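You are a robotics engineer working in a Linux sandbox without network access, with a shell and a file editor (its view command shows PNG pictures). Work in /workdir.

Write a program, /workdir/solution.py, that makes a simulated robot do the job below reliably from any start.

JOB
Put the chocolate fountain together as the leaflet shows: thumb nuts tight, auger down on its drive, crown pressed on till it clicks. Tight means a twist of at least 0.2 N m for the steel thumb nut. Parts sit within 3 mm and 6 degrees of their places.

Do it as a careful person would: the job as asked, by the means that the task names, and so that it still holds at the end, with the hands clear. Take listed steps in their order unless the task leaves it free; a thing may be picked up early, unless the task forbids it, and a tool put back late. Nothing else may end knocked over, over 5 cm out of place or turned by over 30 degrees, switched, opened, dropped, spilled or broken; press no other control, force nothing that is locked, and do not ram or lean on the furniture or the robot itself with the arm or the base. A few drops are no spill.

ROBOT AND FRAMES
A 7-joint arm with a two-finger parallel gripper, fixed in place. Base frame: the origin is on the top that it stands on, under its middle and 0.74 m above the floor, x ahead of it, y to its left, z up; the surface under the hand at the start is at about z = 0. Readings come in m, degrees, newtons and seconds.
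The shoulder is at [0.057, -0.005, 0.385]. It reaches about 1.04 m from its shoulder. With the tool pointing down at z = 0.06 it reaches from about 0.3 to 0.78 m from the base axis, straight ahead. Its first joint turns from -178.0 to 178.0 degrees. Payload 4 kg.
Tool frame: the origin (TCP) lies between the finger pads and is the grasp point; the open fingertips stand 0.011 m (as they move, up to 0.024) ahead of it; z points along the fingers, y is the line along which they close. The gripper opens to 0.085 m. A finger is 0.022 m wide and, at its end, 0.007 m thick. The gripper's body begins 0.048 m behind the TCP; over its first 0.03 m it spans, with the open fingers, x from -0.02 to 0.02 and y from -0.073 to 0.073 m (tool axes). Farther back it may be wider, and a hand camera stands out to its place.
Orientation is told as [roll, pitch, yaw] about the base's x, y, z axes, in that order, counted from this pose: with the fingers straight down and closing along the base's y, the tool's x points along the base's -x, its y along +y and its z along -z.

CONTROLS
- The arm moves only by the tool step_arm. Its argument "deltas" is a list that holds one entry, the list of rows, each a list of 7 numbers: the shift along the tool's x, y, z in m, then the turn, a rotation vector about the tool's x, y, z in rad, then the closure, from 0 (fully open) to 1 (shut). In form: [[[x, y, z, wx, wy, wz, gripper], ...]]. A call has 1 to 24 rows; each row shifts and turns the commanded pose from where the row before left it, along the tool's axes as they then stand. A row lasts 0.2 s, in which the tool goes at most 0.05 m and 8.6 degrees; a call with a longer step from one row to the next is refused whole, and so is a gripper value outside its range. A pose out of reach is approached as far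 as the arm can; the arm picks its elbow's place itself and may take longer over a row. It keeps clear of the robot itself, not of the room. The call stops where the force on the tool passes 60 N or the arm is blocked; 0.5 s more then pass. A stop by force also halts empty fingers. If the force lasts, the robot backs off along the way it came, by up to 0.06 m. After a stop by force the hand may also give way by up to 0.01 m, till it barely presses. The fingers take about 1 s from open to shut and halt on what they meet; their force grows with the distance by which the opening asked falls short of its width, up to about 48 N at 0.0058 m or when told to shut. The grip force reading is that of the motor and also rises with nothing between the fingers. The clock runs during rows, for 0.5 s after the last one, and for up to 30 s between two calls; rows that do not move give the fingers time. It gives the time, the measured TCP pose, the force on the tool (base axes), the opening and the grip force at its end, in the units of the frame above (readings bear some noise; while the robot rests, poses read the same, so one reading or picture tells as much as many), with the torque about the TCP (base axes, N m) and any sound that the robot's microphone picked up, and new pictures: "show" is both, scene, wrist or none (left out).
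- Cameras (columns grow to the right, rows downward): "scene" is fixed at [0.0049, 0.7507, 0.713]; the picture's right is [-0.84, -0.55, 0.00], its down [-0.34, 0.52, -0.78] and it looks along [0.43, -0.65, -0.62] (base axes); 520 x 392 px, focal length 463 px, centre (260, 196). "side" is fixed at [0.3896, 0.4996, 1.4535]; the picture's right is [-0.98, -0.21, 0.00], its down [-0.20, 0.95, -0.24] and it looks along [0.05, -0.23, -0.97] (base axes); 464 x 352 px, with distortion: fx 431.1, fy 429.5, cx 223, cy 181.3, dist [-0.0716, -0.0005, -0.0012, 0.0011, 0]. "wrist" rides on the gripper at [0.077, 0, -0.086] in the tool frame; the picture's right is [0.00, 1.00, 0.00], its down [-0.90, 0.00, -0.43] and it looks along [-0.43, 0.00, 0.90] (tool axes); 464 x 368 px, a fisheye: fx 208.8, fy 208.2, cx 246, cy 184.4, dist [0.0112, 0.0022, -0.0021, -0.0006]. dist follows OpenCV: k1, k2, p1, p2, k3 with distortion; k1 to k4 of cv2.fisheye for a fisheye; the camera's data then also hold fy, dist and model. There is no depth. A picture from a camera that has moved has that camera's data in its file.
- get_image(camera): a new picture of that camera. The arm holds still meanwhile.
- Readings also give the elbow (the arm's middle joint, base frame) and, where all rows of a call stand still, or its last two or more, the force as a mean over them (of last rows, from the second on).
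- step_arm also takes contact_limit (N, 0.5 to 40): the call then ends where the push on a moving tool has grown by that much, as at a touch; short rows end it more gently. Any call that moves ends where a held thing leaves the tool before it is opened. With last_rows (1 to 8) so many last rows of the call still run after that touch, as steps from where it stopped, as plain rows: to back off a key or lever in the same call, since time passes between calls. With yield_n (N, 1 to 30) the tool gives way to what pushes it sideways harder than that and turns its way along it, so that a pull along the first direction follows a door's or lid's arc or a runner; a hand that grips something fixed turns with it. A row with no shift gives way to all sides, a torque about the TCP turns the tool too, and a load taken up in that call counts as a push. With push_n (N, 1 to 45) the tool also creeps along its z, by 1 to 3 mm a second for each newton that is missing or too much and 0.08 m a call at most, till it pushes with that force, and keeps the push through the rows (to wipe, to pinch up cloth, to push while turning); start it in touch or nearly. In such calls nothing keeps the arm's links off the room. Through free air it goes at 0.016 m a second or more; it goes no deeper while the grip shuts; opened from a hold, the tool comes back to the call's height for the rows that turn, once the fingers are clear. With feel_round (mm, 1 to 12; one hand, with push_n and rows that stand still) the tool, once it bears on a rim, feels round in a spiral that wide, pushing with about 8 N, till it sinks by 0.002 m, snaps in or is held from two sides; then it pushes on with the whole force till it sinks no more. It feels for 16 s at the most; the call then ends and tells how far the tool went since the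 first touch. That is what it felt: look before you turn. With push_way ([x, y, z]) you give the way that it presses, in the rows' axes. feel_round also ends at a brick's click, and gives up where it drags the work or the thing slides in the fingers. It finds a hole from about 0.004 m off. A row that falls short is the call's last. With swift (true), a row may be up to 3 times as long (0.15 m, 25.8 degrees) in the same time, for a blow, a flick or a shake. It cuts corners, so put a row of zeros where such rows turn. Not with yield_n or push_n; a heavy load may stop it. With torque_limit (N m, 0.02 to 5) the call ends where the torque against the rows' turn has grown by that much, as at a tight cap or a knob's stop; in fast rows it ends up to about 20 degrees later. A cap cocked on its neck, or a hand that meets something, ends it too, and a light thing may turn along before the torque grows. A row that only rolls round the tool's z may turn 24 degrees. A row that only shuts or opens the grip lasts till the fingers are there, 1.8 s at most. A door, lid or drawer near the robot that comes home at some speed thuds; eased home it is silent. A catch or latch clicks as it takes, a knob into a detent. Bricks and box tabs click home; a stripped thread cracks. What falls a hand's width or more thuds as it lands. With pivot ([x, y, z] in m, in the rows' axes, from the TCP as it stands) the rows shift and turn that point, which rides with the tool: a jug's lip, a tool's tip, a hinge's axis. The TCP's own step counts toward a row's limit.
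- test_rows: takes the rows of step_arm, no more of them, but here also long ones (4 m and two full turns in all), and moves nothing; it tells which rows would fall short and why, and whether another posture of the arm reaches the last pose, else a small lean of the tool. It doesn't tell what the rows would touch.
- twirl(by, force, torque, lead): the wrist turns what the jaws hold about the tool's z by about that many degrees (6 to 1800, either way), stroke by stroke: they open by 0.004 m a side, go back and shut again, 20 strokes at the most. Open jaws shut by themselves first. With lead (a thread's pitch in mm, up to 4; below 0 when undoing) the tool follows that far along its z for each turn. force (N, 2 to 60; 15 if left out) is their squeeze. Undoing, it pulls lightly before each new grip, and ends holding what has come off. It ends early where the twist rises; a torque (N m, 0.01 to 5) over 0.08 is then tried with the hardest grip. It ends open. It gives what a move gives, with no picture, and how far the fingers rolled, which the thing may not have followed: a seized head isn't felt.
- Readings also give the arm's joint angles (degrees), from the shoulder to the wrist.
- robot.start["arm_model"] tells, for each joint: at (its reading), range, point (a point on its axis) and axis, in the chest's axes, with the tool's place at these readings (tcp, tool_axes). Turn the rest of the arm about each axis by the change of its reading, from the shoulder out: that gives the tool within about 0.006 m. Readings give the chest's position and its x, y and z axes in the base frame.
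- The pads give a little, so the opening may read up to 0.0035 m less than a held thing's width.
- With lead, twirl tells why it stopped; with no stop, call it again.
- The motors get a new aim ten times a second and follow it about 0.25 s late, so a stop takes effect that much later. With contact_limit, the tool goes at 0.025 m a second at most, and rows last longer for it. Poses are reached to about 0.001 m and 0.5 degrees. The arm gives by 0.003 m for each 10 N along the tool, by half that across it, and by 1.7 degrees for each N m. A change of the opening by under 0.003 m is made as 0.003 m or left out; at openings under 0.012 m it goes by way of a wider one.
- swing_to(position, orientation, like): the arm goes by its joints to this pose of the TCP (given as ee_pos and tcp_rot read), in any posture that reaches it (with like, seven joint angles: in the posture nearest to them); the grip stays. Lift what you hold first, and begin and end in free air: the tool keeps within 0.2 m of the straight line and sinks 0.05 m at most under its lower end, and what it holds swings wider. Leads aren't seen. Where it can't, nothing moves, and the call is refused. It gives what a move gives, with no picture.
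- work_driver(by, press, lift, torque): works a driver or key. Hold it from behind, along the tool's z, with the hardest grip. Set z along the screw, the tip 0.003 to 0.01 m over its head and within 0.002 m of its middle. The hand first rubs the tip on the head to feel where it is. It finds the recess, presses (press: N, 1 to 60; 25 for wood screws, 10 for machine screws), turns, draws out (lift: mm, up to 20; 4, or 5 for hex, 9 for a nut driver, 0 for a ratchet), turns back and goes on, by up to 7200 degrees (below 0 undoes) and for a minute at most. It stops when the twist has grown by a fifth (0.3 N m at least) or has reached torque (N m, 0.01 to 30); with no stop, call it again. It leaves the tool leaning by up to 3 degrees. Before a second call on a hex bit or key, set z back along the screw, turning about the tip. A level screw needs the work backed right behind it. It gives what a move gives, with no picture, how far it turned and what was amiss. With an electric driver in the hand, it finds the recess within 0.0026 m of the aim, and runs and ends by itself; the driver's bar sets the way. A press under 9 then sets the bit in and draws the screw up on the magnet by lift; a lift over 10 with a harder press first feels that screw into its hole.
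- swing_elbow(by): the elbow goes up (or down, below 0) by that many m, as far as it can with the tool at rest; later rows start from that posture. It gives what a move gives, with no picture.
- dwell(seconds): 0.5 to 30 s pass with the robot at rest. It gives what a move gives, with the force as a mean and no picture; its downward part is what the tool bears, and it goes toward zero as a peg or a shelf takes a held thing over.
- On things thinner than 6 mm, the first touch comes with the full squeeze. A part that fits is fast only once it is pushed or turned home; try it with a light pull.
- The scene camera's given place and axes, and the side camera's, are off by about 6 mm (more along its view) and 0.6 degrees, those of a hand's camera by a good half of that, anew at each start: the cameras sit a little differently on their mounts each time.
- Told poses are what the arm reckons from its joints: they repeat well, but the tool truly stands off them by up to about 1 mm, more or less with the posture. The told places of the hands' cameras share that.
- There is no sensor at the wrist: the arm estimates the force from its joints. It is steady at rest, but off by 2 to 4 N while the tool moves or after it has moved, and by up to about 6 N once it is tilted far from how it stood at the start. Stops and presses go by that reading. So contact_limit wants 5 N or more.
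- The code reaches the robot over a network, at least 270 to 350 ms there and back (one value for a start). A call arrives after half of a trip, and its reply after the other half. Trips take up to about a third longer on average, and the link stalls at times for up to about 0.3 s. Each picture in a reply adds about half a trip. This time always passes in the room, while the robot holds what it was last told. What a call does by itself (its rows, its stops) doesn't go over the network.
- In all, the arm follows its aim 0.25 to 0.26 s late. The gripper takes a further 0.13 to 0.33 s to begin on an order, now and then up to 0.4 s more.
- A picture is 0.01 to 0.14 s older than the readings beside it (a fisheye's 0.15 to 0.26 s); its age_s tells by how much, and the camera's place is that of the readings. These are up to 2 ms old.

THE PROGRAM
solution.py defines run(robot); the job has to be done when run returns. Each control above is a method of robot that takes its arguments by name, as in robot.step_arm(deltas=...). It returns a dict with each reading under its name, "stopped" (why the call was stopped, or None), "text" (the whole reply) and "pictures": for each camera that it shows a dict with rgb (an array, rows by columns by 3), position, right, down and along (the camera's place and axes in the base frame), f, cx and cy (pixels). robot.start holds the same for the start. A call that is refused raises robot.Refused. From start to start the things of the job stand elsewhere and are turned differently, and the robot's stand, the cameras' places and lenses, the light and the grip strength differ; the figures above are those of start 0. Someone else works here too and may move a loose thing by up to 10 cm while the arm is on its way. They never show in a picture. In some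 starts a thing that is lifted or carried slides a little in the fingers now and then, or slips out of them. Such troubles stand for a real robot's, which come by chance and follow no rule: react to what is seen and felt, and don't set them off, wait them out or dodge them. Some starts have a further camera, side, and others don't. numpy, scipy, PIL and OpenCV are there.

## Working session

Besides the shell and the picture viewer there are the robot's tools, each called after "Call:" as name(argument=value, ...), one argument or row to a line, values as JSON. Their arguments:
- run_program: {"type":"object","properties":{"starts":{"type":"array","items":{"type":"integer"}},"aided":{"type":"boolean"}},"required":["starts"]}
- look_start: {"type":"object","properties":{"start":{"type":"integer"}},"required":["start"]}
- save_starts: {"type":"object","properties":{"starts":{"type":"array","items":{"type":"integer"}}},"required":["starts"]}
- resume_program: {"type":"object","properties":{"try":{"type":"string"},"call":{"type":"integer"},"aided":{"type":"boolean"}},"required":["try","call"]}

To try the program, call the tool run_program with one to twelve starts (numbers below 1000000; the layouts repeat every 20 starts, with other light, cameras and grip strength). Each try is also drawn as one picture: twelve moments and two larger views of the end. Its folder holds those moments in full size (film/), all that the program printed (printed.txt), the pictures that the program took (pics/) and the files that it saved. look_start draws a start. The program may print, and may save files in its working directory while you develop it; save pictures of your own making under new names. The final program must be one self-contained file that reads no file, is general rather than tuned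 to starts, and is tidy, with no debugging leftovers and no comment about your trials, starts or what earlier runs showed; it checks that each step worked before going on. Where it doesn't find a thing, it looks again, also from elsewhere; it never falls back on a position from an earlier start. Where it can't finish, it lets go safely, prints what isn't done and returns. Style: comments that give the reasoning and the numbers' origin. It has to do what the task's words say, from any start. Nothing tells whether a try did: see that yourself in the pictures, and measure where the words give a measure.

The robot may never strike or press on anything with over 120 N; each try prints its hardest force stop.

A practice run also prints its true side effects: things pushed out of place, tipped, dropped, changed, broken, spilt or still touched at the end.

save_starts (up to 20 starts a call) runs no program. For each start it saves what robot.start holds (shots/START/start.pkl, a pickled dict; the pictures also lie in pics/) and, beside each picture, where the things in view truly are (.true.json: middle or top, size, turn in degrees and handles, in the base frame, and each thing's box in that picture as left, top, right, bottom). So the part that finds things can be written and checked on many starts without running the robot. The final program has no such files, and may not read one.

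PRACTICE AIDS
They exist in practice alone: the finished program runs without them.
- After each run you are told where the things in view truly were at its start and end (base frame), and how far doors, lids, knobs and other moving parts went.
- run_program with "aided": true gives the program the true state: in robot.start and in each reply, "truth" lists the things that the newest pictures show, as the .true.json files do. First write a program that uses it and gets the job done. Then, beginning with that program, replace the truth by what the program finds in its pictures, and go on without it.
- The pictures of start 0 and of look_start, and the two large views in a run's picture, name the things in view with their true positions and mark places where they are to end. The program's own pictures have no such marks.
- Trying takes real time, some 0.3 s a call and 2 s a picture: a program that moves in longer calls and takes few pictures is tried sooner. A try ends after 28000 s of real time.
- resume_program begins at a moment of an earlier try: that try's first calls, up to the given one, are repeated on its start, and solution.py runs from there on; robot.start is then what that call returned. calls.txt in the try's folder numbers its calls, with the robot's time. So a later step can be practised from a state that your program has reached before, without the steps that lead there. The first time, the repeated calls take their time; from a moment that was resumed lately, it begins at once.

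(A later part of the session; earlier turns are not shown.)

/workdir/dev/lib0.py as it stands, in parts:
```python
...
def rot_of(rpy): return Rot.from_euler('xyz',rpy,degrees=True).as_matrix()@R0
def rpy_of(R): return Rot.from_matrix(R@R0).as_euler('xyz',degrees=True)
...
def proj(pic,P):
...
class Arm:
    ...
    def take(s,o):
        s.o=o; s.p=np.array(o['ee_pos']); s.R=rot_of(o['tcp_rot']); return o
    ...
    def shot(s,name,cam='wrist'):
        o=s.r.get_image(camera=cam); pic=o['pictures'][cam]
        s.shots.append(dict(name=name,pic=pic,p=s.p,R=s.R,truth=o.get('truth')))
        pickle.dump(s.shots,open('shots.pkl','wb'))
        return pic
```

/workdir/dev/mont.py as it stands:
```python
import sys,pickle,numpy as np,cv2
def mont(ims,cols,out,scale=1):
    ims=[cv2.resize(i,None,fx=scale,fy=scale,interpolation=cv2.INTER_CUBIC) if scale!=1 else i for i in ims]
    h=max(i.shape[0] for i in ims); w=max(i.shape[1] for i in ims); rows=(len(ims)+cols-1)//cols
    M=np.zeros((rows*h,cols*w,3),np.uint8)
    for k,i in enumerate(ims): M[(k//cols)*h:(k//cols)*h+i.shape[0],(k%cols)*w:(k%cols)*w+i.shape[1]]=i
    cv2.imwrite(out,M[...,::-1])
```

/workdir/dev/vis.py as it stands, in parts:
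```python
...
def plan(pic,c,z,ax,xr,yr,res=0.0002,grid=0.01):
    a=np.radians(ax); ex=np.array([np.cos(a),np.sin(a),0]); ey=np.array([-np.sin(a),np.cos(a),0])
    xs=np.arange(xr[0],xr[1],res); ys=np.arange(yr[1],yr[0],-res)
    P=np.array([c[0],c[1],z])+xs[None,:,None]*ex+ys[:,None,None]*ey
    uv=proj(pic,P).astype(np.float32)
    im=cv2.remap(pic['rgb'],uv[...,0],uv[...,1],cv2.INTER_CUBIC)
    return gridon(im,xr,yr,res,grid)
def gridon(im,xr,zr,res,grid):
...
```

View /workdir/v/a.png

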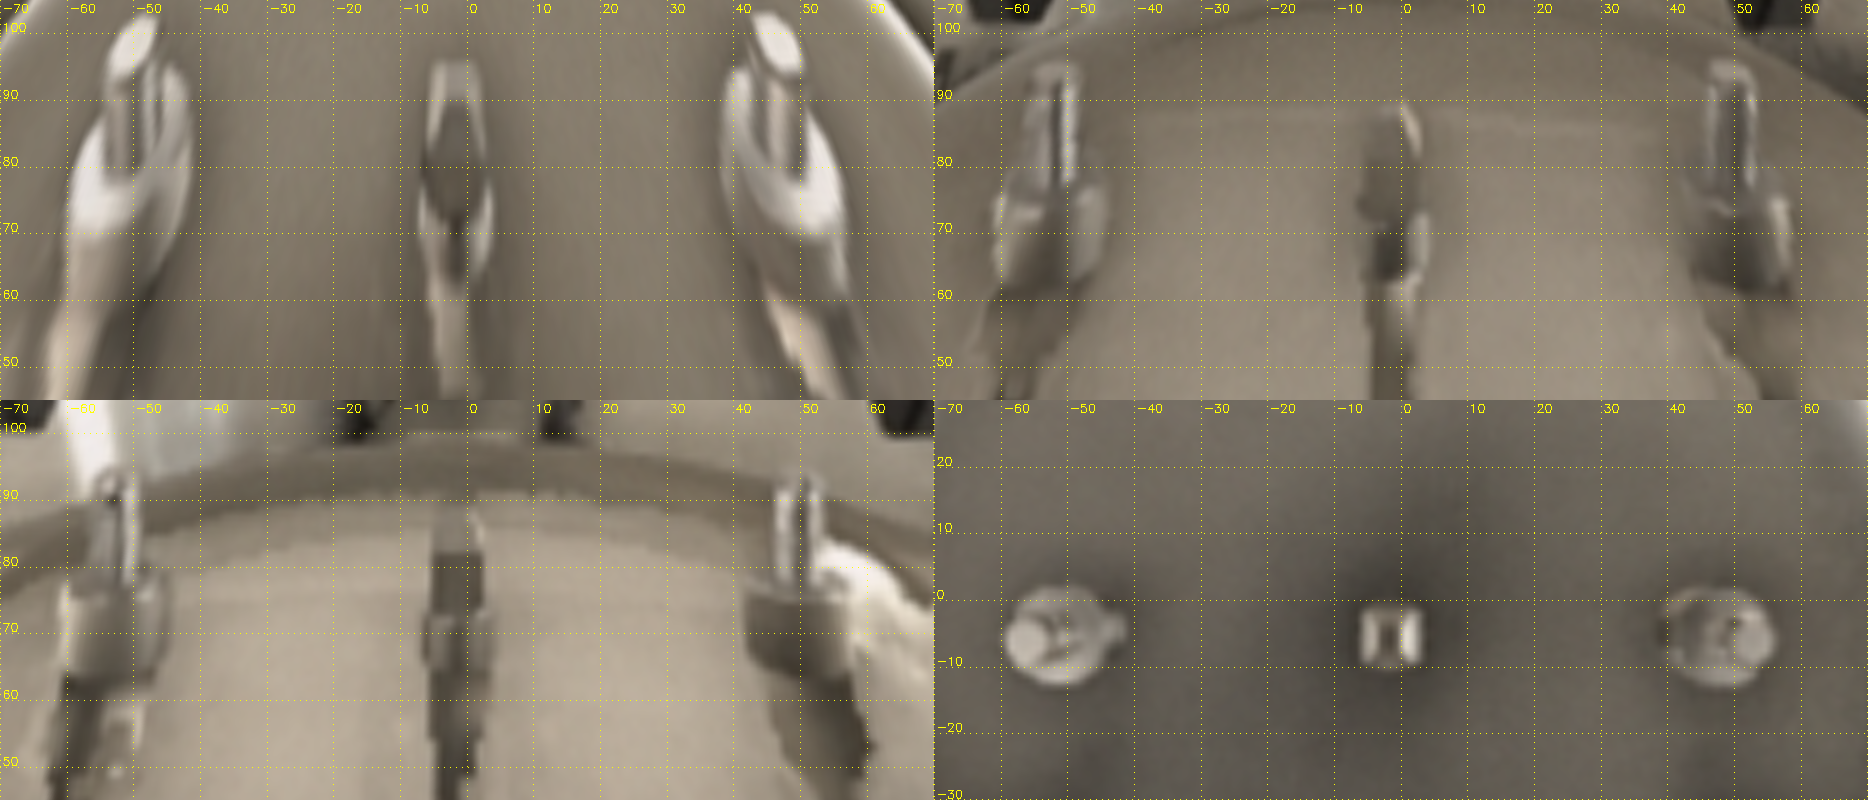

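View /workdir/v/b.png

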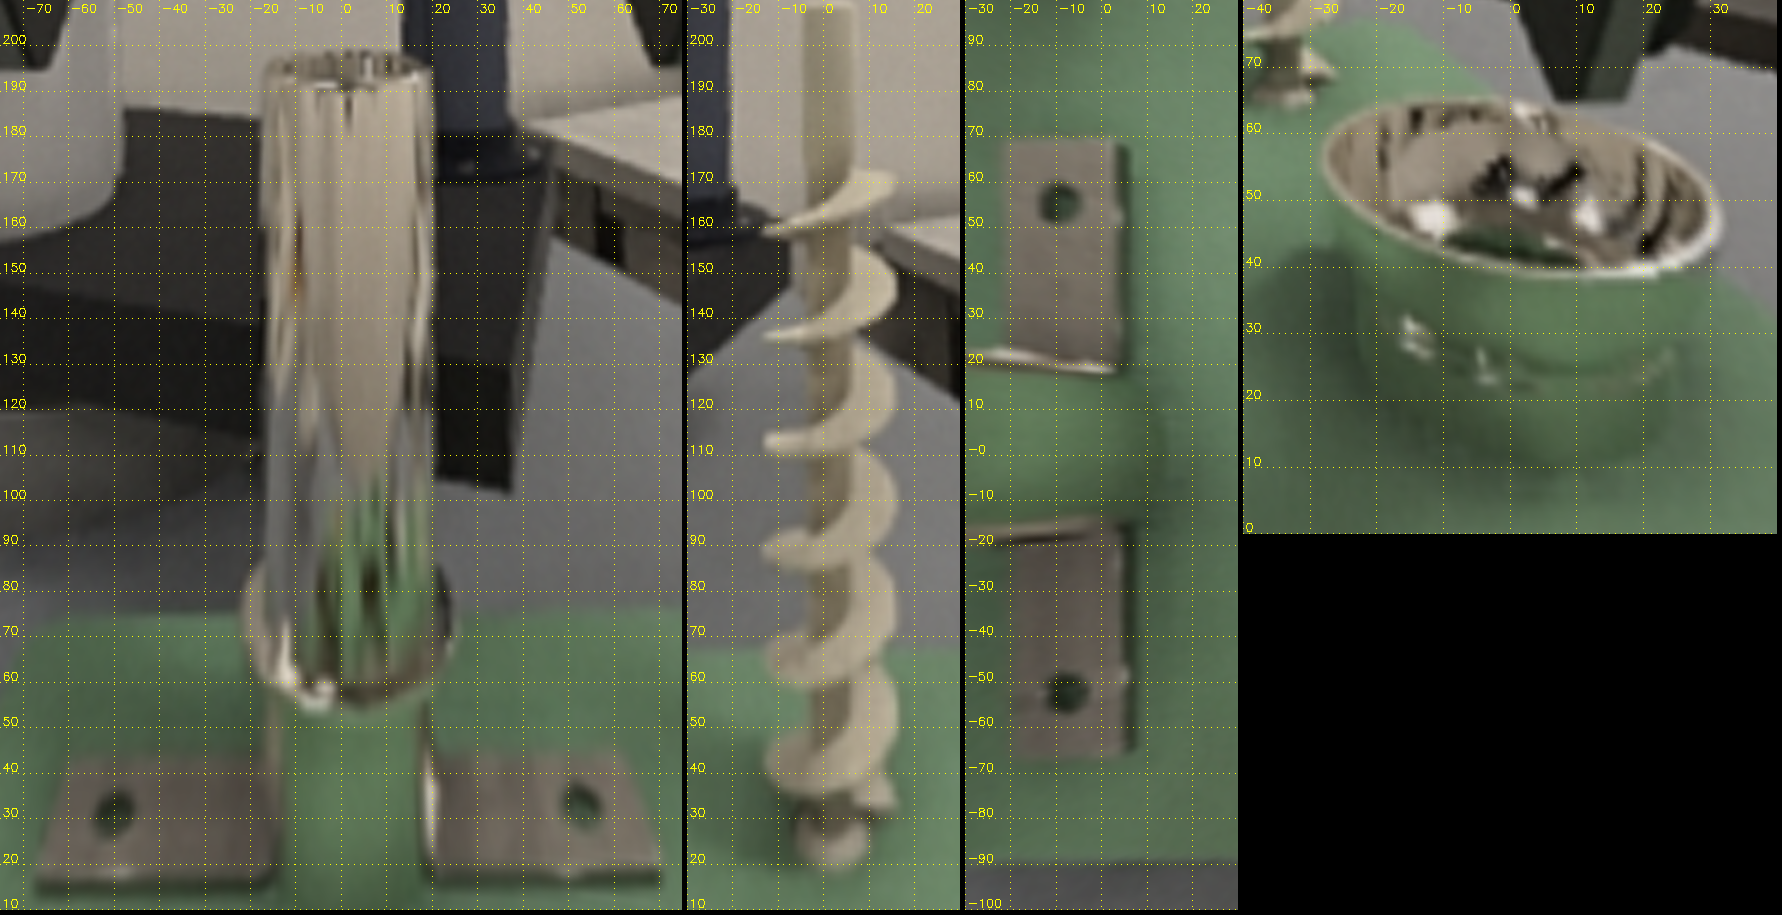

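```bash
cd /workdir; python3 - <<'E'
import sys; sys.path.insert(0,'dev')
from vis import *
ims=[]
for i in range(20):
    d=pickle.load(open(f'shots/{i}/start.pkl','rb'))
    w=d['pictures']['wrist']; R=rot_of(d['tcp_rot']); p=np.array(d['ee_pos'])
    print(i,np.round(R.T@(w['position']-p),4),np.round(R.T@w['along'],3),np.round(R.T@w['right'],3),w['f'],w['fy'],w['cx'],w['cy'],w['dist'],w['rgb'].shape,d['arm_model']['point'][0],d['joint angles'])
    if i in (0,1,9,12,15,19):
        im=plan(d['pictures']['side'],(0,0),0.0,0,(-0.5,1.1),(-0.9,0.8),0.0025,0.2); ims.append(im)
mont(ims,3,'v/a.png')
E
```

```text
0 [ 0.077  -0.0003 -0.0864] [-0.43   0.001  0.903] [ 0.002  1.    -0.   ] 208.8 208.2 246.0 184.4 [ 0.0112  0.0022 -0.0021 -0.0006] (368, 464, 3) [0.06, 0.0, -0.1283] [-31.0, 42.4, -65.6, 81.0, 38.5, 80.8, 145.3]
1 [ 0.0771  0.0004 -0.0862] [-0.43   0.001  0.903] [ 0.001  1.    -0.   ] 208.8 208.2 246.0 184.4 [ 0.0112  0.0022 -0.0021 -0.0006] (368, 464, 3) [0.06, 0.0, -0.1283] [-24.2, 39.1, -56.8, 84.2, 33.2, 74.6, 144.5]
2 [ 0.0769 -0.0001 -0.0863] [-0.431  0.001  0.902] [ 0.001  1.    -0.001] 208.8 208.2 246.0 184.4 [ 0.0112  0.0022 -0.0021 -0.0006] (368, 464, 3) [0.06, 0.0, -0.1283] [43.1, 30.1, -7.7, 86.3, 4.3, 63.9, 128.3]
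3 [ 0.0765 -0.0003 -0.0862] [-0.43  -0.002  0.903] [0.    1.    0.003] 208.8 208.2 246.0 184.4 [ 0.0112  0.0022 -0.0021 -0.0006] (368, 464, 3) [0.06, 0.0, -0.1283] [46.9, 23.6, -6.8, 82.9, 2.8, 73.7, 126.1]
4 [ 0.0771  0.0001 -0.0864] [-0.431  0.001  0.902] [-0.     1.    -0.002] 208.8 208.2 246.0 184.4 [ 0.0112  0.0022 -0.0021 -0.0006] (368, 464, 3) [0.06, 0.0, -0.1283] [43.0, 19.5, -7.4, 100.9, 2.9, 59.7, 128.5]
5 [ 0.0772 -0.0002 -0.0865] [-0.431  0.001  0.902] [-0.002  1.    -0.001] 208.8 208.2 246.0 184.4 [ 0.0112  0.0022 -0.0021 -0.0006] (368, 464, 3) [0.06, 0.0, -0.1283] [15.4, 28.8, -22.3, 79.8, 10.8, 73.6, 141.7]
6 [ 0.0771 -0.0003 -0.0865] [-0.43   0.001  0.903] [ 0.001  1.    -0.001] 208.8 208.2 246.0 184.4 [ 0.0112  0.0022 -0.0021 -0.0006] (368, 464, 3) [0.06, 0.0, -0.1283] [43.5, 17.2, -4.7, 93.6, 1.5, 69.3, 131.4]
7 [ 0.0765  0.0002 -0.0862] [-0.43  -0.     0.903] [-0.001  1.    -0.   ] 208.8 208.2 246.0 184.4 [ 0.0112  0.0022 -0.0021 -0.0006] (368, 464, 3) [0.06, 0.0, -0.1283] [-3.2, 33.4, 32.4, 85.9, -18.8, 66.1, -141.1]
8 [ 0.0773  0.     -0.0862] [-0.432  0.001  0.902] [ 0.     1.    -0.001] 208.8 208.2 246.0 184.4 [ 0.0112  0.0022 -0.0021 -0.0006] (368, 464, 3) [0.06, 0.0, -0.1283] [40.0, 29.8, -10.0, 81.0, 5.3, 69.6, 129.4]
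9 [ 0.0769 -0.0002 -0.0862] [-0.43   0.     0.903] [ 0.  1. -0.] 208.8 208.2 246.0 184.4 [ 0.0112  0.0022 -0.0021 -0.0006] (368, 464, 3) [0.06, 0.0, -0.1283] [-54.5, 24.1, 2.7, 97.9, -1.3, 58.0, -122.3]
10 [ 0.0768 -0.0001 -0.0863] [-0.429 -0.     0.903] [-0.001  1.    -0.   ] 208.8 208.2 246.0 184.4 [ 0.0112  0.0022 -0.0021 -0.0006] (368, 464, 3) [0.06, 0.0, -0.1283] [2.8, 29.4, 41.1, 80.9, -19.4, 76.8, -141.0]
11 [ 0.0766  0.0005 -0.0864] [-0.43  -0.     0.903] [-0.  1.  0.] 208.8 208.2 246.0 184.4 [ 0.0112  0.0022 -0.0021 -0.0006] (368, 464, 3) [0.06, 0.0, -0.1283] [58.2, 15.8, -4.4, 102.1, 1.3, 62.2, 116.9]
12 [ 0.0765  0.0003 -0.0861] [-0.43  -0.001  0.903] [0.    1.    0.001] 208.8 208.2 246.0 184.4 [ 0.0112  0.0022 -0.0021 -0.0006] (368, 464, 3) [0.06, 0.0, -0.1283] [65.6, 23.0, -4.6, 91.5, 1.9, 65.4, 109.2]
13 [ 0.0767 -0.0001 -0.0865] [-0.43  -0.     0.903] [-0.001  1.    -0.   ] 208.8 208.2 246.0 184.4 [ 0.0112  0.0022 -0.0021 -0.0006] (368, 464, 3) [0.06, 0.0, -0.1283] [-6.3, 20.1, -41.6, 94.6, 14.0, 70.6, 141.7]
14 [ 0.0774  0.     -0.0864] [-0.43   0.     0.903] [-0.  1. -0.] 208.8 208.2 246.0 184.4 [ 0.0112  0.0022 -0.0021 -0.0006] (368, 464, 3) [0.06, 0.0, -0.1283] [22.5, 44.4, 49.1, 79.8, -34.0, 71.1, -150.6]
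15 [ 0.0765  0.     -0.0863] [-0.43   0.001  0.903] [ 0.001  1.    -0.001] 208.8 208.2 246.0 184.4 [ 0.0112  0.0022 -0.0021 -0.0006] (368, 464, 3) [0.06, 0.0, -0.1283] [26.1, 27.3, -13.7, 77.5, 6.6, 75.7, 140.4]
16 [ 0.0769 -0.0003 -0.0866] [-0.43  -0.001  0.903] [-0.001  1.     0.   ] 208.8 208.2 246.0 184.4 [ 0.0112  0.0022 -0.0021 -0.0006] (368, 464, 3) [0.06, 0.0, -0.1283] [-21.3, 20.7, -47.6, 94.1, 15.8, 72.3, 150.7]
17 [ 0.0771 -0.0005 -0.0865] [-0.43  -0.002  0.903] [0.001 1.    0.002] 208.8 208.2 246.0 184.4 [ 0.0112  0.0022 -0.0021 -0.0006] (368, 464, 3) [0.06, 0.0, -0.1283] [30.8, 22.7, -12.6, 101.0, 5.9, 56.9, 134.2]
18 [ 0.0767 -0.0005 -0.0861] [-0.43   0.002  0.903] [ 0.     1.    -0.002] 208.8 208.2 246.0 184.4 [ 0.0112  0.0022 -0.0021 -0.0006] (368, 464, 3) [0.06, 0.0, -0.1283] [55.6, 18.0, -5.1, 91.5, 1.7, 70.6, 119.0]
19 [ 0.0766 -0.0001 -0.0864] [-0.43   0.001  0.903] [-0.     1.    -0.001] 208.8 208.2 246.0 184.4 [ 0.0112  0.0022 -0.0021 -0.0006] (368, 464, 3) [0.06, 0.0, -0.1283] [-60.5, 16.7, 4.3, 93.5, -1.3, 69.9, -115.0]
```

View /workdir/v/a.png

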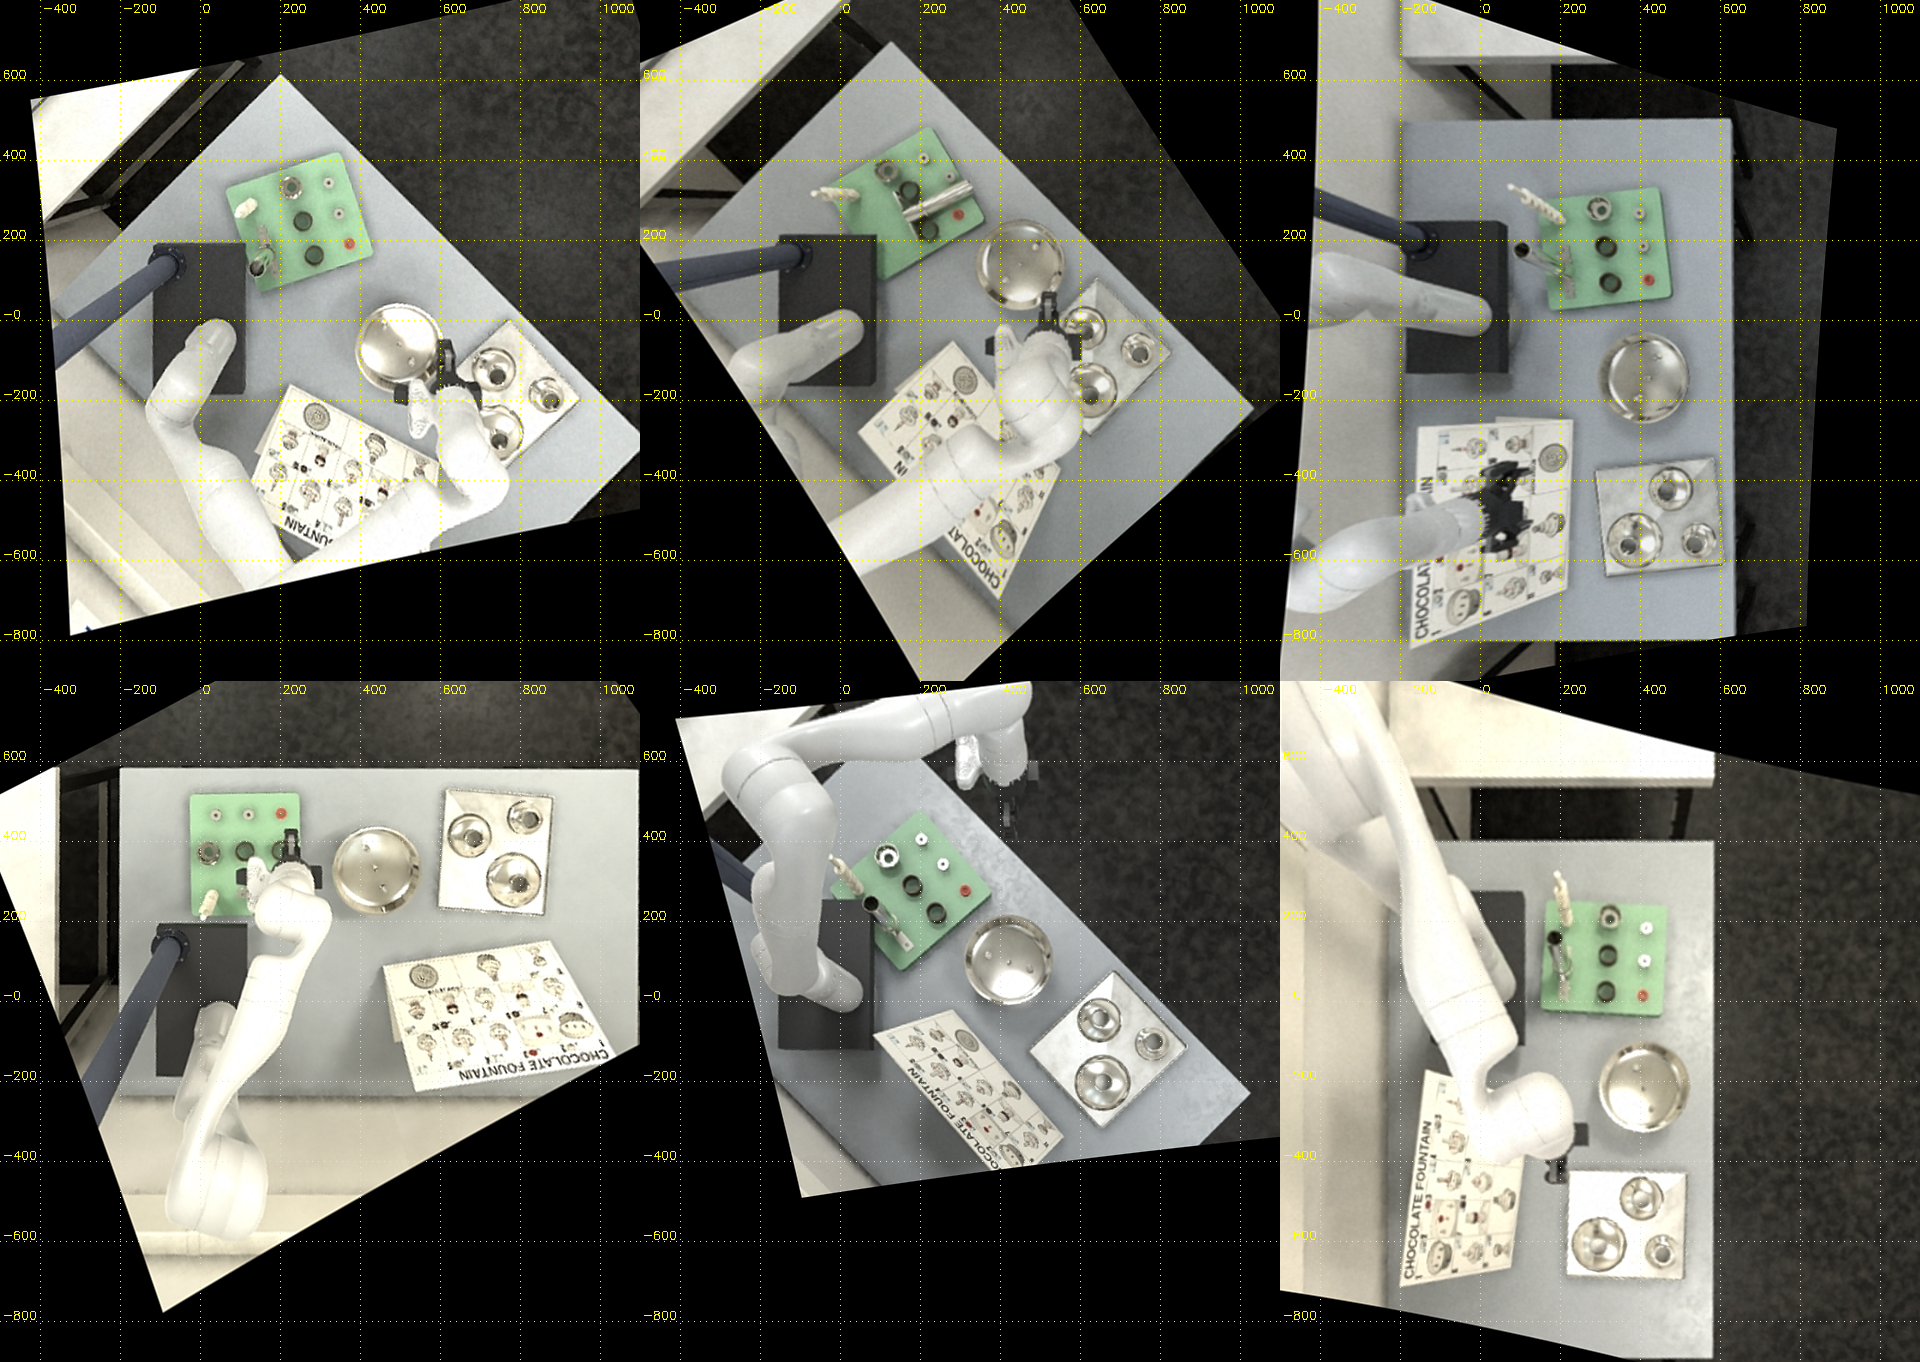

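```bash
cd /workdir; cat runs/003_start0/calls.txt | head -12; python3 - <<'E'
import sys; sys.path.insert(0,'dev')
from vis import *
S=pickle.load(open('runs/003_start0/shots.pkl','rb'))
for s in S:
    w=s['pic']
    if w.get('model')!='fisheye': continue
    R=s['R'];p=s['p']
    print(np.round(R.T@(w['position']-p),4),np.round(R.T@w['along'],4),np.round(R.T@w['right'],4))
for i in (0,7):
  d=pickle.load(open(f'shots/{i}/start.pkl','rb')); m=d['arm_model']
  # zero pose
  q0=np.radians(m['at']); P=np.array(m['point']); A=np.array(m['axis']); A/=np.linalg.norm(A,axis=1)[:,None]
  T=np.eye(4)
  for j in range(7):
    print(j,np.round(T[:3,:3]@P[j]+T[:3,3]+[0,0,.3848],4),np.round(T[:3,:3]@A[j],4))
    Rj=Rot.from_rotvec(-A[j]*q0[j]).as_matrix(); M=np.eye(4); M[:3,:3]=Rj; M[:3,3]=P[j]-Rj@P[j]; T=T@M
  print(np.round(T[:3,:3]@m['tcp']+T[:3,3]+[0,0,.3848],4),np.round(T[:3,:3]@np.array(m['tool_axes']).T,3))
E
```

```text
1 3.5 s step_arm
2 6.4 s step_arm
3 7.7 s dwell
4 7.9 s get_image
5 9.8 s step_arm
6 11.1 s dwell
7 11.3 s get_image
8 13.1 s step_arm
9 14.3 s dwell
10 14.6 s get_image
11 16.1 s step_arm
12 17.4 s dwell
[ 0.0768 -0.0007 -0.0864] [-0.4302  0.001   0.9027] [ 1.e-04  1.e+00 -1.e-03]
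[ 0.0765  0.0003 -0.0863] [-4.294e-01 -3.000e-04  9.031e-01] [7.e-04 1.e+00 6.e-04]
[ 0.0764  0.0009 -0.0859] [-0.4277 -0.0034  0.9039] [4.0e-04 1.0e+00 4.1e-03]
[ 0.0754 -0.0001 -0.0869] [-0.4267  0.001   0.9044] [-5.0e-04  1.0e+00 -1.3e-03]
[ 0.0763 -0.0003 -0.0863] [-0.4311  0.0046  0.9022] [ 7.0e-04  1.0e+00 -4.7e-03]
[ 0.0767 -0.0008 -0.0859] [-0.4339  0.0089  0.9009] [ 0.0057  0.9999 -0.007 ]
[ 0.0767 -0.0007 -0.0866] [-0.4295  0.0014  0.9031] [ 7.0e-04  1.0e+00 -1.3e-03]
[ 0.0774  0.0003 -0.0863] [-0.431  -0.0025  0.9023] [-0.0017  1.      0.0019]
[ 0.0773 -0.0002 -0.086 ] [-0.4294  0.0023  0.9031] [-2.0e-04  1.0e+00 -2.6e-03]
[ 0.0772 -0.0003 -0.0863] [-0.4285  0.0013  0.9035] [ 7.0e-04  1.0e+00 -1.1e-03]
[ 0.0766  0.0001 -0.0863] [-4.312e-01 -1.000e-04  9.022e-01] [2.e-04 1.e+00 2.e-04]
[ 0.0769  0.0004 -0.0862] [-4.297e-01 -9.000e-04  9.029e-01] [9.0e-04 1.0e+00 1.5e-03]
[ 0.077   0.0005 -0.0863] [-0.4302 -0.0011  0.9028] [2.0e-04 1.0e+00 1.3e-03]
[ 0.0773  0.0009 -0.0862] [-0.432  -0.003   0.9019] [-0.0014  1.      0.0027]
[ 0.0769  0.0003 -0.086 ] [-0.431   0.0015  0.9023] [ 0.0015  1.     -0.001 ]
[ 0.0767  0.0002 -0.0851] [-0.4348  0.0013  0.9006] [ 2.0e-04  1.0e+00 -1.3e-03]
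[ 0.0766  0.0001 -0.0863] [-0.4299  0.0014  0.9029] [ 1.6e-03  1.0e+00 -7.0e-04]
0 [0.06   0.     0.2565] [0. 0. 1.]
1 [ 0.06   -0.0054  0.3848] [-1.e-04  1.e+00  0.e+00]
2 [ 0.0599 -0.0118  0.5952] [ 0.  0. -1.]
3 [ 0.0599 -0.0054  0.8056] [-0.  1.  0.]
4 [6.000e-02 9.000e-04 1.014e+00] [-0. -0. -1.]
5 [5.9900e-02 1.1000e-03 1.1199e+00] [ 0.  1. -0.]
6 [5.9900e-02 1.2000e-03 1.2874e+00] [-1.e-04  0.e+00 -1.e+00]
[5.9900e-02 1.2000e-03 1.4294e+00] [[-1. -0.  0.]
 [ 0. -1. -0.]
 [ 0. -0.  1.]]
0 [0.06   0.     0.2565] [0. 0. 1.]
1 [ 0.06   -0.0054  0.3848] [-0.  1.  0.]
2 [ 0.06   -0.0117  0.5952] [-1.e-04 -0.e+00 -1.e+00]
3 [ 0.06   -0.0053  0.8056] [-0.  1. -0.]
4 [6.0100e-02 1.0000e-03 1.0141e+00] [-0.e+00 -1.e-04 -1.e+00]
5 [6.01e-02 1.10e-03 1.12e+00] [-1.e-04  1.e+00  0.e+00]
6 [0.0601 0.0014 1.2874] [ 1.e-04  0.e+00 -1.e+00]
[6.0100e-02 1.4000e-03 1.4295e+00] [[-1.  0. -0.]
 [-0. -1. -0.]
 [-0. -0.  1.]]
```

```bash
cd /workdir; cat >> dev/lib0.py <<'E'
SH=np.array([0.06,0,0.3848]); L1,L2,L3=0.4208,0.3143,0.3095
def Rz(a): c,s=np.cos(a),np.sin(a); return np.array([[c,-s,0],[s,c,0],[0,0,1]])
def Ry(a): c,s=np.cos(a),np.sin(a); return np.array([[c,0,s],[0,1,0],[-s,0,c]])
def fk(q):
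    q=np.radians(q)
    A=Rz(q[0])@Ry(q[1]); E=SH+A@[0,-0.0118,L1]
    B=A@Rz(-q[2]); E=E+B@[0,0.0128,0]; B=B@Ry(q[3]); W=E+B@[0,0,L2]
    C=B@Rz(-q[4])@Ry(q[5])@Rz(-q[6])@np.diag([-1,-1,1])
    return W+C@[0,0,L3],C,E,W
def ik(p,R,psi=0.,flip=False):
    W=np.asarray(p)-L3*R[:,2]; v=W-SH; d=np.linalg.norm(v)
    c=(d*d-L1*L1-L2*L2)/(2*L1*L2)
    if abs(c)>1: return None
    q4=np.arccos(c); u=v/d; up=np.array([0,0,1.])-u*u[2]; up/=np.linalg.norm(up)
    n=up*np.cos(np.radians(psi))+np.cross(u,up)*np.sin(np.radians(psi))
    a=(d*d+L1*L1-L2*L2)/(2*d); e=(a*u+np.sqrt(L1*L1-a*a)*n)/L1
    q1=np.arctan2(e[1],e[0]); q2=np.arccos(e[2])
    if e[:2]@v[:2]<0: q1=np.arctan2(-e[1],-e[0]); q2=-q2
    A=Rz(q1)@Ry(q2); f=A.T@(v-e*L1); q3=-np.arctan2(f[1],f[0])
    M=(A@Rz(-q3)@Ry(q4)).T@R@np.diag([-1,-1,1])
    q6=np.arccos(np.clip(M[2,2],-1,1)); s=-1 if flip else 1
    q5=-np.arctan2(s*M[1,2],s*M[0,2]); q7=-np.arctan2(s*M[2,1],-s*M[2,0])
    return np.degrees([q1,q2,q3,q4,q5,s*q6,q7])
def swing(a,p,R,q):
    t=a.o['clock']
    o=a.take(a.r.swing_to(position=[float(x) for x in p],orientation=[float(x) for x in rpy_of(R)],like=[float(x) for x in q]))
    print('swing',np.round(p,4),'err',np.round((a.p-p)*1000,1),'rot',np.round(np.degrees(Rot.from_matrix(a.R@R.T).as_rotvec()),2),'F',o['ft_force'],'q',o['joint angles'],'want',np.round(q,1),'dt',round(o['clock']-t,1),o['stopped'])
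    return o
E
cat > dev/e2.py <<'E'
def run(robot):
    a=Arm(robot)
    sc=robot.start['pictures']['scene']
    c=np.array(sc['position'])+0.42*np.array(sc['along'])
    az=np.degrees(np.arctan2(sc['along'][1],sc['along'][0]))
    p=c+[0,0,-0.09]
    print(p,az)
    # tool z perpendicular to the view direction
    zt=np.array(sc['down']); 
    for k,g in ((0,0.0),(0,0.68),(90,0.68),(90,0.0),(90,0.45),(180,0.68)):
        xt=np.array(sc['right'])*np.cos(np.radians(k))+np.cross(zt,sc['right'])*np.sin(np.radians(k))
        xt=-xt
        R=np.c_[xt,np.cross(zt,xt),zt]; R=Rot.from_matrix(R).as_matrix()
        p=c+zt*0.1
        q=ik(p,R); print(np.round(fk(q)[0]-p,4))
        o=swing(a,p,R,q); print(o['text'])
        a.g=g; o=a.take(robot.step_arm(deltas=[[[0,0,0,0,0,0,g]]*3])); print(o['text'])
        a.shot('grip','scene'); pic=a.shot('w')
        print('cam in tool',np.round(a.R.T@(pic['position']-a.p),4),np.round(a.R.T@pic['along'],4))
        pf,Rf,_,_=fk(o['joint angles']); print('fk err',np.round(pf-a.p,4),'cam in fk',np.round(Rf.T@(pic['position']-pf),4),np.round(Rf.T@pic['along'],4))
E
cat dev/lib0.py dev/e2.py > solution.py; python3 - <<'E'
import sys; sys.path.insert(0,'dev')
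from lib0 import *
for i in range(4):
    d=pickle.load(open(f'shots/{i}/start.pkl','rb')); m=d['arm_model']
    p,R,E,W=fk(m['at']); print(np.round(p-d['ee_pos'],4),np.round(rpy_of(R),2),d['tcp_rot'],np.round(E-d['elbow'],4), np.round(ik(p,R),1))
    q=ik(p,R,20,True); print(np.round(fk(q)[0]-p,4),np.round(fk(q)[1]-R,3).max())
E
```

```text
[ 0.0003 -0.0004  0.0002] [-0.01 -0.   -0.07] [0.0, 0.0, -0.1] [-0.0023  0.0047  0.0042] [  3.4  27.3   0.   82.4   0.   70.3 176.5]
[-0.0066  0.0007  0.0038] -0.0
[ 0.     -0.0002  0.0001] [ 0.05 -0.09  0.05] [0.1, -0.1, 0.0] [-0.0026  0.0043  0.0033] [  7.9  27.5   0.   85.5  -0.   66.9 172.2]
[-0.0066  0.0002  0.0039] -0.0
[ 0.0003 -0.0002  0.    ] [-0.02  0.01 -0.  ] [0.0, 0.0, 0.0] [-0.0047  0.0041  0.0007] [ 48.2  29.7  -0.   86.6   0.   63.8 131.8]
[-0.0049 -0.0039  0.004 ] -0.0
[ 0.0003 -0.0003 -0.0001] [-0.01 -0.   -0.01] [0.0, 0.0, 0.0] [-0.0048  0.0036  0.0002] [ 51.6  23.3   0.   83.1   0.   73.7 128.4]
[-0.0056 -0.0049  0.0037] -0.0
```

Call:
run_program(
  starts=[0],
  aided=true,
)

```text
start 0: the program ran to its end; ended at 38 s after 24 calls; force stops 0; side effects: none; picture: runs/004_start0/film.png
truly, at the start (base frame, m): chocolate fountain base middle [0.485, -0.026, 0.047], turned 127.0 degrees; shaft seal middle [0.368, 0.204, 0.024], turned 108.0 degrees; fountain column middle [0.168, 0.185, 0.105], turned 108.0 degrees; fountain auger middle [0.129, 0.304, 0.104], turned 108.0 degrees; large fountain tier middle [0.731, -0.268, 0.025], turned 133.0 degrees; spacer sleeve middle [0.282, 0.178, 0.032], turned 108.0 degrees; middle fountain tier middle [0.727, -0.112, 0.025], turned 133.0 degrees; spacer sleeve middle [0.254, 0.261, 0.032], turned 108.0 degrees; small fountain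 tier middle [0.856, -0.172, 0.025], turned 133.0 degrees; fountain crown middle [0.226, 0.345, 0.034], turned 108.0 degrees; steel thumb nut middle [0.342, 0.28, 0.028], turned 108.0 degrees; steel thumb nut middle [0.317, 0.356, 0.028], turned 108.0 degrees; fountain tray middle [0.746, -0.185, 0.006], turned 133.0 degrees
truly, at the end (base frame, m): chocolate fountain base middle [0.485, -0.026, 0.047], turned 127.0 degrees; shaft seal middle [0.368, 0.204, 0.024], turned 108.0 degrees; fountain column middle [0.168, 0.185, 0.105], turned 108.0 degrees; fountain auger middle [0.129, 0.304, 0.104], turned 108.0 degrees; large fountain tier middle [0.731, -0.268, 0.025], turned 133.0 degrees; spacer sleeve middle [0.282, 0.178, 0.032], turned 108.0 degrees; middle fountain tier middle [0.727, -0.112, 0.025], turned 133.0 degrees; spacer sleeve middle [0.254, 0.261, 0.032], turned 108.0 degrees; small fountain tier middle [0.856, -0.172, 0.025], turned 133.0 degrees; fountain crown middle [0.226, 0.345, 0.034], turned 108.0 degrees; steel thumb nut middle [0.342, 0.28, 0.028], turned 108.0 degrees; steel thumb nut middle [0.317, 0.356, 0.028], turned 108.0 degrees
0003  0.0001] cam in fk [ 0.0766  0.0005 -0.0859] [-0.4303  0.0012  0.9027]
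[-0.0009  0.0005  0.    ]
swing [0.1515 0.5281 0.3734] err [-0.1  0.3  0.3] rot [-0.06  0.15  0.16] F [-0.1, 0.4, -3.1] q [62.0, 20.7, 0.7, 100.4, -46.9, 49.4, -89.3] want [ 61.7  20.6  -0.  100.6 -46.7  48.8 -89.7] dt 1.8 None
clock: 27.4
ee_pos: [0.1514, 0.5284, 0.3737]
tcp_rot: [0.2, -38.5, 123.4]
ft_force: [-0.1, 0.4, -3.1]
ft_torque: [0.24, 0.4, 0.03]
finger_gap: 0.0851
gripper_force: 0.1
joint angles: [62.0, 20.7, 0.7, 100.4, -46.9, 49.4, -89.3]
elbow: [0.135, 0.1289, 0.7782]
chest position: [-0.0, -0.0, 0.3847]
chest axes: [[1.0, 0.0, 0.0], [0.0, 1.0, 0.0], [0.0, 0.0, 1.0]]
clock: 29.5
ee_pos: [0.1514, 0.5284, 0.3737]
tcp_rot: [0.2, -38.5, 123.4]
ft_force: [-0.1, 0.4, -3.1]
mean force: [-0.02, 0.4, -3.06]
ft_torque: [0.24, 0.4, 0.04]
finger_gap: 0.0473
gripper_force: 0.1
joint angles: [62.0, 20.7, 0.7, 100.4, -46.9, 49.4, -89.3]
elbow: [0.135, 0.1289, 0.7782]
joints allow a turn about the tool's z of: [90.0, -360.0]
chest position: [-0.0, -0.0, 0.3847]
chest axes: [[1.0, 0.0, 0.0], [0.0, 1.0, 0.0], [0.0, 0.0, 1.0]]
cam in tool [ 0.0769  0.0002 -0.0864] [-4.301e-01  7.000e-04  9.028e-01]
fk err [ 0.0006 -0.0003  0.0001] cam in fk [ 0.0766  0.0005 -0.0859] [-0.4303  0.0012  0.9027]
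[-0.0009  0.0005 -0.    ]
swing [0.1515 0.5281 0.3734] err [ 0.2 -0.2 -0.7] rot [-0.12  0.04  0.03] F [-0.5, 0.4, -2.1] q [71.7, 20.8, 13.8, 100.9, -51.9, 52.8, -175.4] want [  61.7   20.6   -0.   100.6  -46.7   48.8 -179.7] dt 6.1 None
clock: 35.6
ee_pos: [0.1517, 0.5279, 0.3727]
tcp_rot: [38.4, 0.1, 33.4]
ft_force: [-0.5, 0.4, -2.1]
ft_torque: [0.07, 0.06, 0.08]
finger_gap: 0.0473
gripper_force: 0.0
joint angles: [71.7, 20.8, 13.8, 100.9, -51.9, 52.8, -175.4]
elbow: [0.1119, 0.1409, 0.7783]
chest position: [-0.0, -0.0, 0.3847]
chest axes: [[1.0, 0.0, 0.0], [0.0, 1.0, 0.0], [0.0, 0.0, 1.0]]
clock: 37.4
ee_pos: [0.1514, 0.5279, 0.3726]
tcp_rot: [38.4, 0.1, 33.5]
ft_force: [-0.5, 0.2, -2.0]
mean force: [-0.5, 0.31, -2.01]
ft_torque: [0.09, 0.06, 0.08]
finger_gap: 0.0273
gripper_force: 0.1
joint angles: [71.7, 20.8, 13.8, 100.9, -51.9, 52.7, -175.4]
elbow: [0.1119, 0.1409, 0.7783]
joints allow a turn about the tool's z of: [0.0, -360.0]
chest position: [-0.0, -0.0, 0.3847]
chest axes: [[1.0, 0.0, 0.0], [0.0, 1.0, 0.0], [0.0, 0.0, 1.0]]
cam in tool [ 0.0769  0.0002 -0.0866] [-4.300e-01  8.000e-04  9.028e-01]
fk err [ 0.0009 -0.0001 -0.0001] cam in fk [ 0.0775  0.0007 -0.0864] [-0.4291  0.0011  0.9033]
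```

```bash
cd /workdir; grep -E "^swing|cam in tool|finger_gap" runs/004_start0/printed.txt; python3 - <<'E'
import sys; sys.path.insert(0,'dev')
from vis import *
S=pickle.load(open('runs/004_start0/shots.pkl','rb'))
ims=[]
for s in S:
    if s['name']!='grip': continue
    pic=s['pic']; R=s['R']; p=s['p']
    ax=R[:,0] if abs(R[:,0]@pic['along'])<0.5 else R[:,1]
    res=0.0004; xr=(-0.12,0.12); zr=(-0.04,0.23)
    xs=np.arange(*xr,res); zs=np.arange(zr[1],zr[0],-res)
    P=p+xs[None,:,None]*ax-zs[:,None,None]*R[:,2]
    uv=proj(pic,P).astype(np.float32)
    im=cv2.remap(pic['rgb'],uv[...,0],uv[...,1],cv2.INTER_CUBIC); im=((im/255)**0.6*255).astype(np.uint8)
    ims.append(gridon(im,xr,zr,res,0.02))
mont(ims,3,'v/a.png')
E
```

```text
swing [0.1515 0.5281 0.3734] err [-0.5  0.4  0. ] rot [-0.26  0.07  0.13] F [1.9, 0.0, -2.1] q [59.2, 20.9, -3.3, 100.2, -44.9, 48.3, -1.0] want [ 61.7  20.6  -0.  100.6 -46.7  48.8   0.3] dt 8.1 None
finger_gap: 0.0851
finger_gap: 0.0851
cam in tool [ 0.0767 -0.     -0.0862] [-0.4304  0.001   0.9027]
swing [0.1515 0.5281 0.3734] err [-0.3  0.3 -0.1] rot [-0.26  0.07  0.13] F [2.0, -0.1, -2.0] q [59.2, 20.9, -3.3, 100.2, -44.9, 48.3, -1.0] want [ 61.7  20.6  -0.  100.6 -46.7  48.8   0.3] dt 1.8 None
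finger_gap: 0.0851
finger_gap: 0.0273
cam in tool [ 0.0767 -0.     -0.0862] [-0.4304  0.001   0.9027]
swing [0.1515 0.5281 0.3734] err [-0.   0.2  0.4] rot [-0.06  0.15  0.16] F [0.1, 0.4, -3.1] q [62.0, 20.7, 0.7, 100.4, -46.9, 49.4, -89.4] want [ 61.7  20.6  -0.  100.6 -46.7  48.8 -89.7] dt 6.3 None
finger_gap: 0.0273
finger_gap: 0.0273
cam in tool [ 0.077   0.0001 -0.0864] [-4.300e-01  6.000e-04  9.029e-01]
swing [0.1515 0.5281 0.3734] err [-0.1  0.3  0.3] rot [-0.06  0.15  0.16] F [0.0, 0.4, -3.2] q [62.0, 20.7, 0.7, 100.4, -46.9, 49.4, -89.3] want [ 61.7  20.6  -0.  100.6 -46.7  48.8 -89.7] dt 1.8 None
finger_gap: 0.0273
finger_gap: 0.0851
cam in tool [ 0.0769  0.0002 -0.0864] [-4.301e-01  7.000e-04  9.028e-01]
swing [0.1515 0.5281 0.3734] err [-0.1  0.3  0.3] rot [-0.06  0.15  0.16] F [-0.1, 0.4, -3.1] q [62.0, 20.7, 0.7, 100.4, -46.9, 49.4, -89.3] want [ 61.7  20.6  -0.  100.6 -46.7  48.8 -89.7] dt 1.8 None
finger_gap: 0.0851
finger_gap: 0.0473
cam in tool [ 0.0769  0.0002 -0.0864] [-4.301e-01  7.000e-04  9.028e-01]
swing [0.1515 0.5281 0.3734] err [ 0.2 -0.2 -0.7] rot [-0.12  0.04  0.03] F [-0.5, 0.4, -2.1] q [71.7, 20.8, 13.8, 100.9, -51.9, 52.8, -175.4] want [  61.7   20.6   -0.   100.6  -46.7   48.8 -179.7] dt 6.1 None
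finger_gap: 0.0473
finger_gap: 0.0273
cam in tool [ 0.0769  0.0002 -0.0866] [-4.300e-01  8.000e-04  9.028e-01]
```

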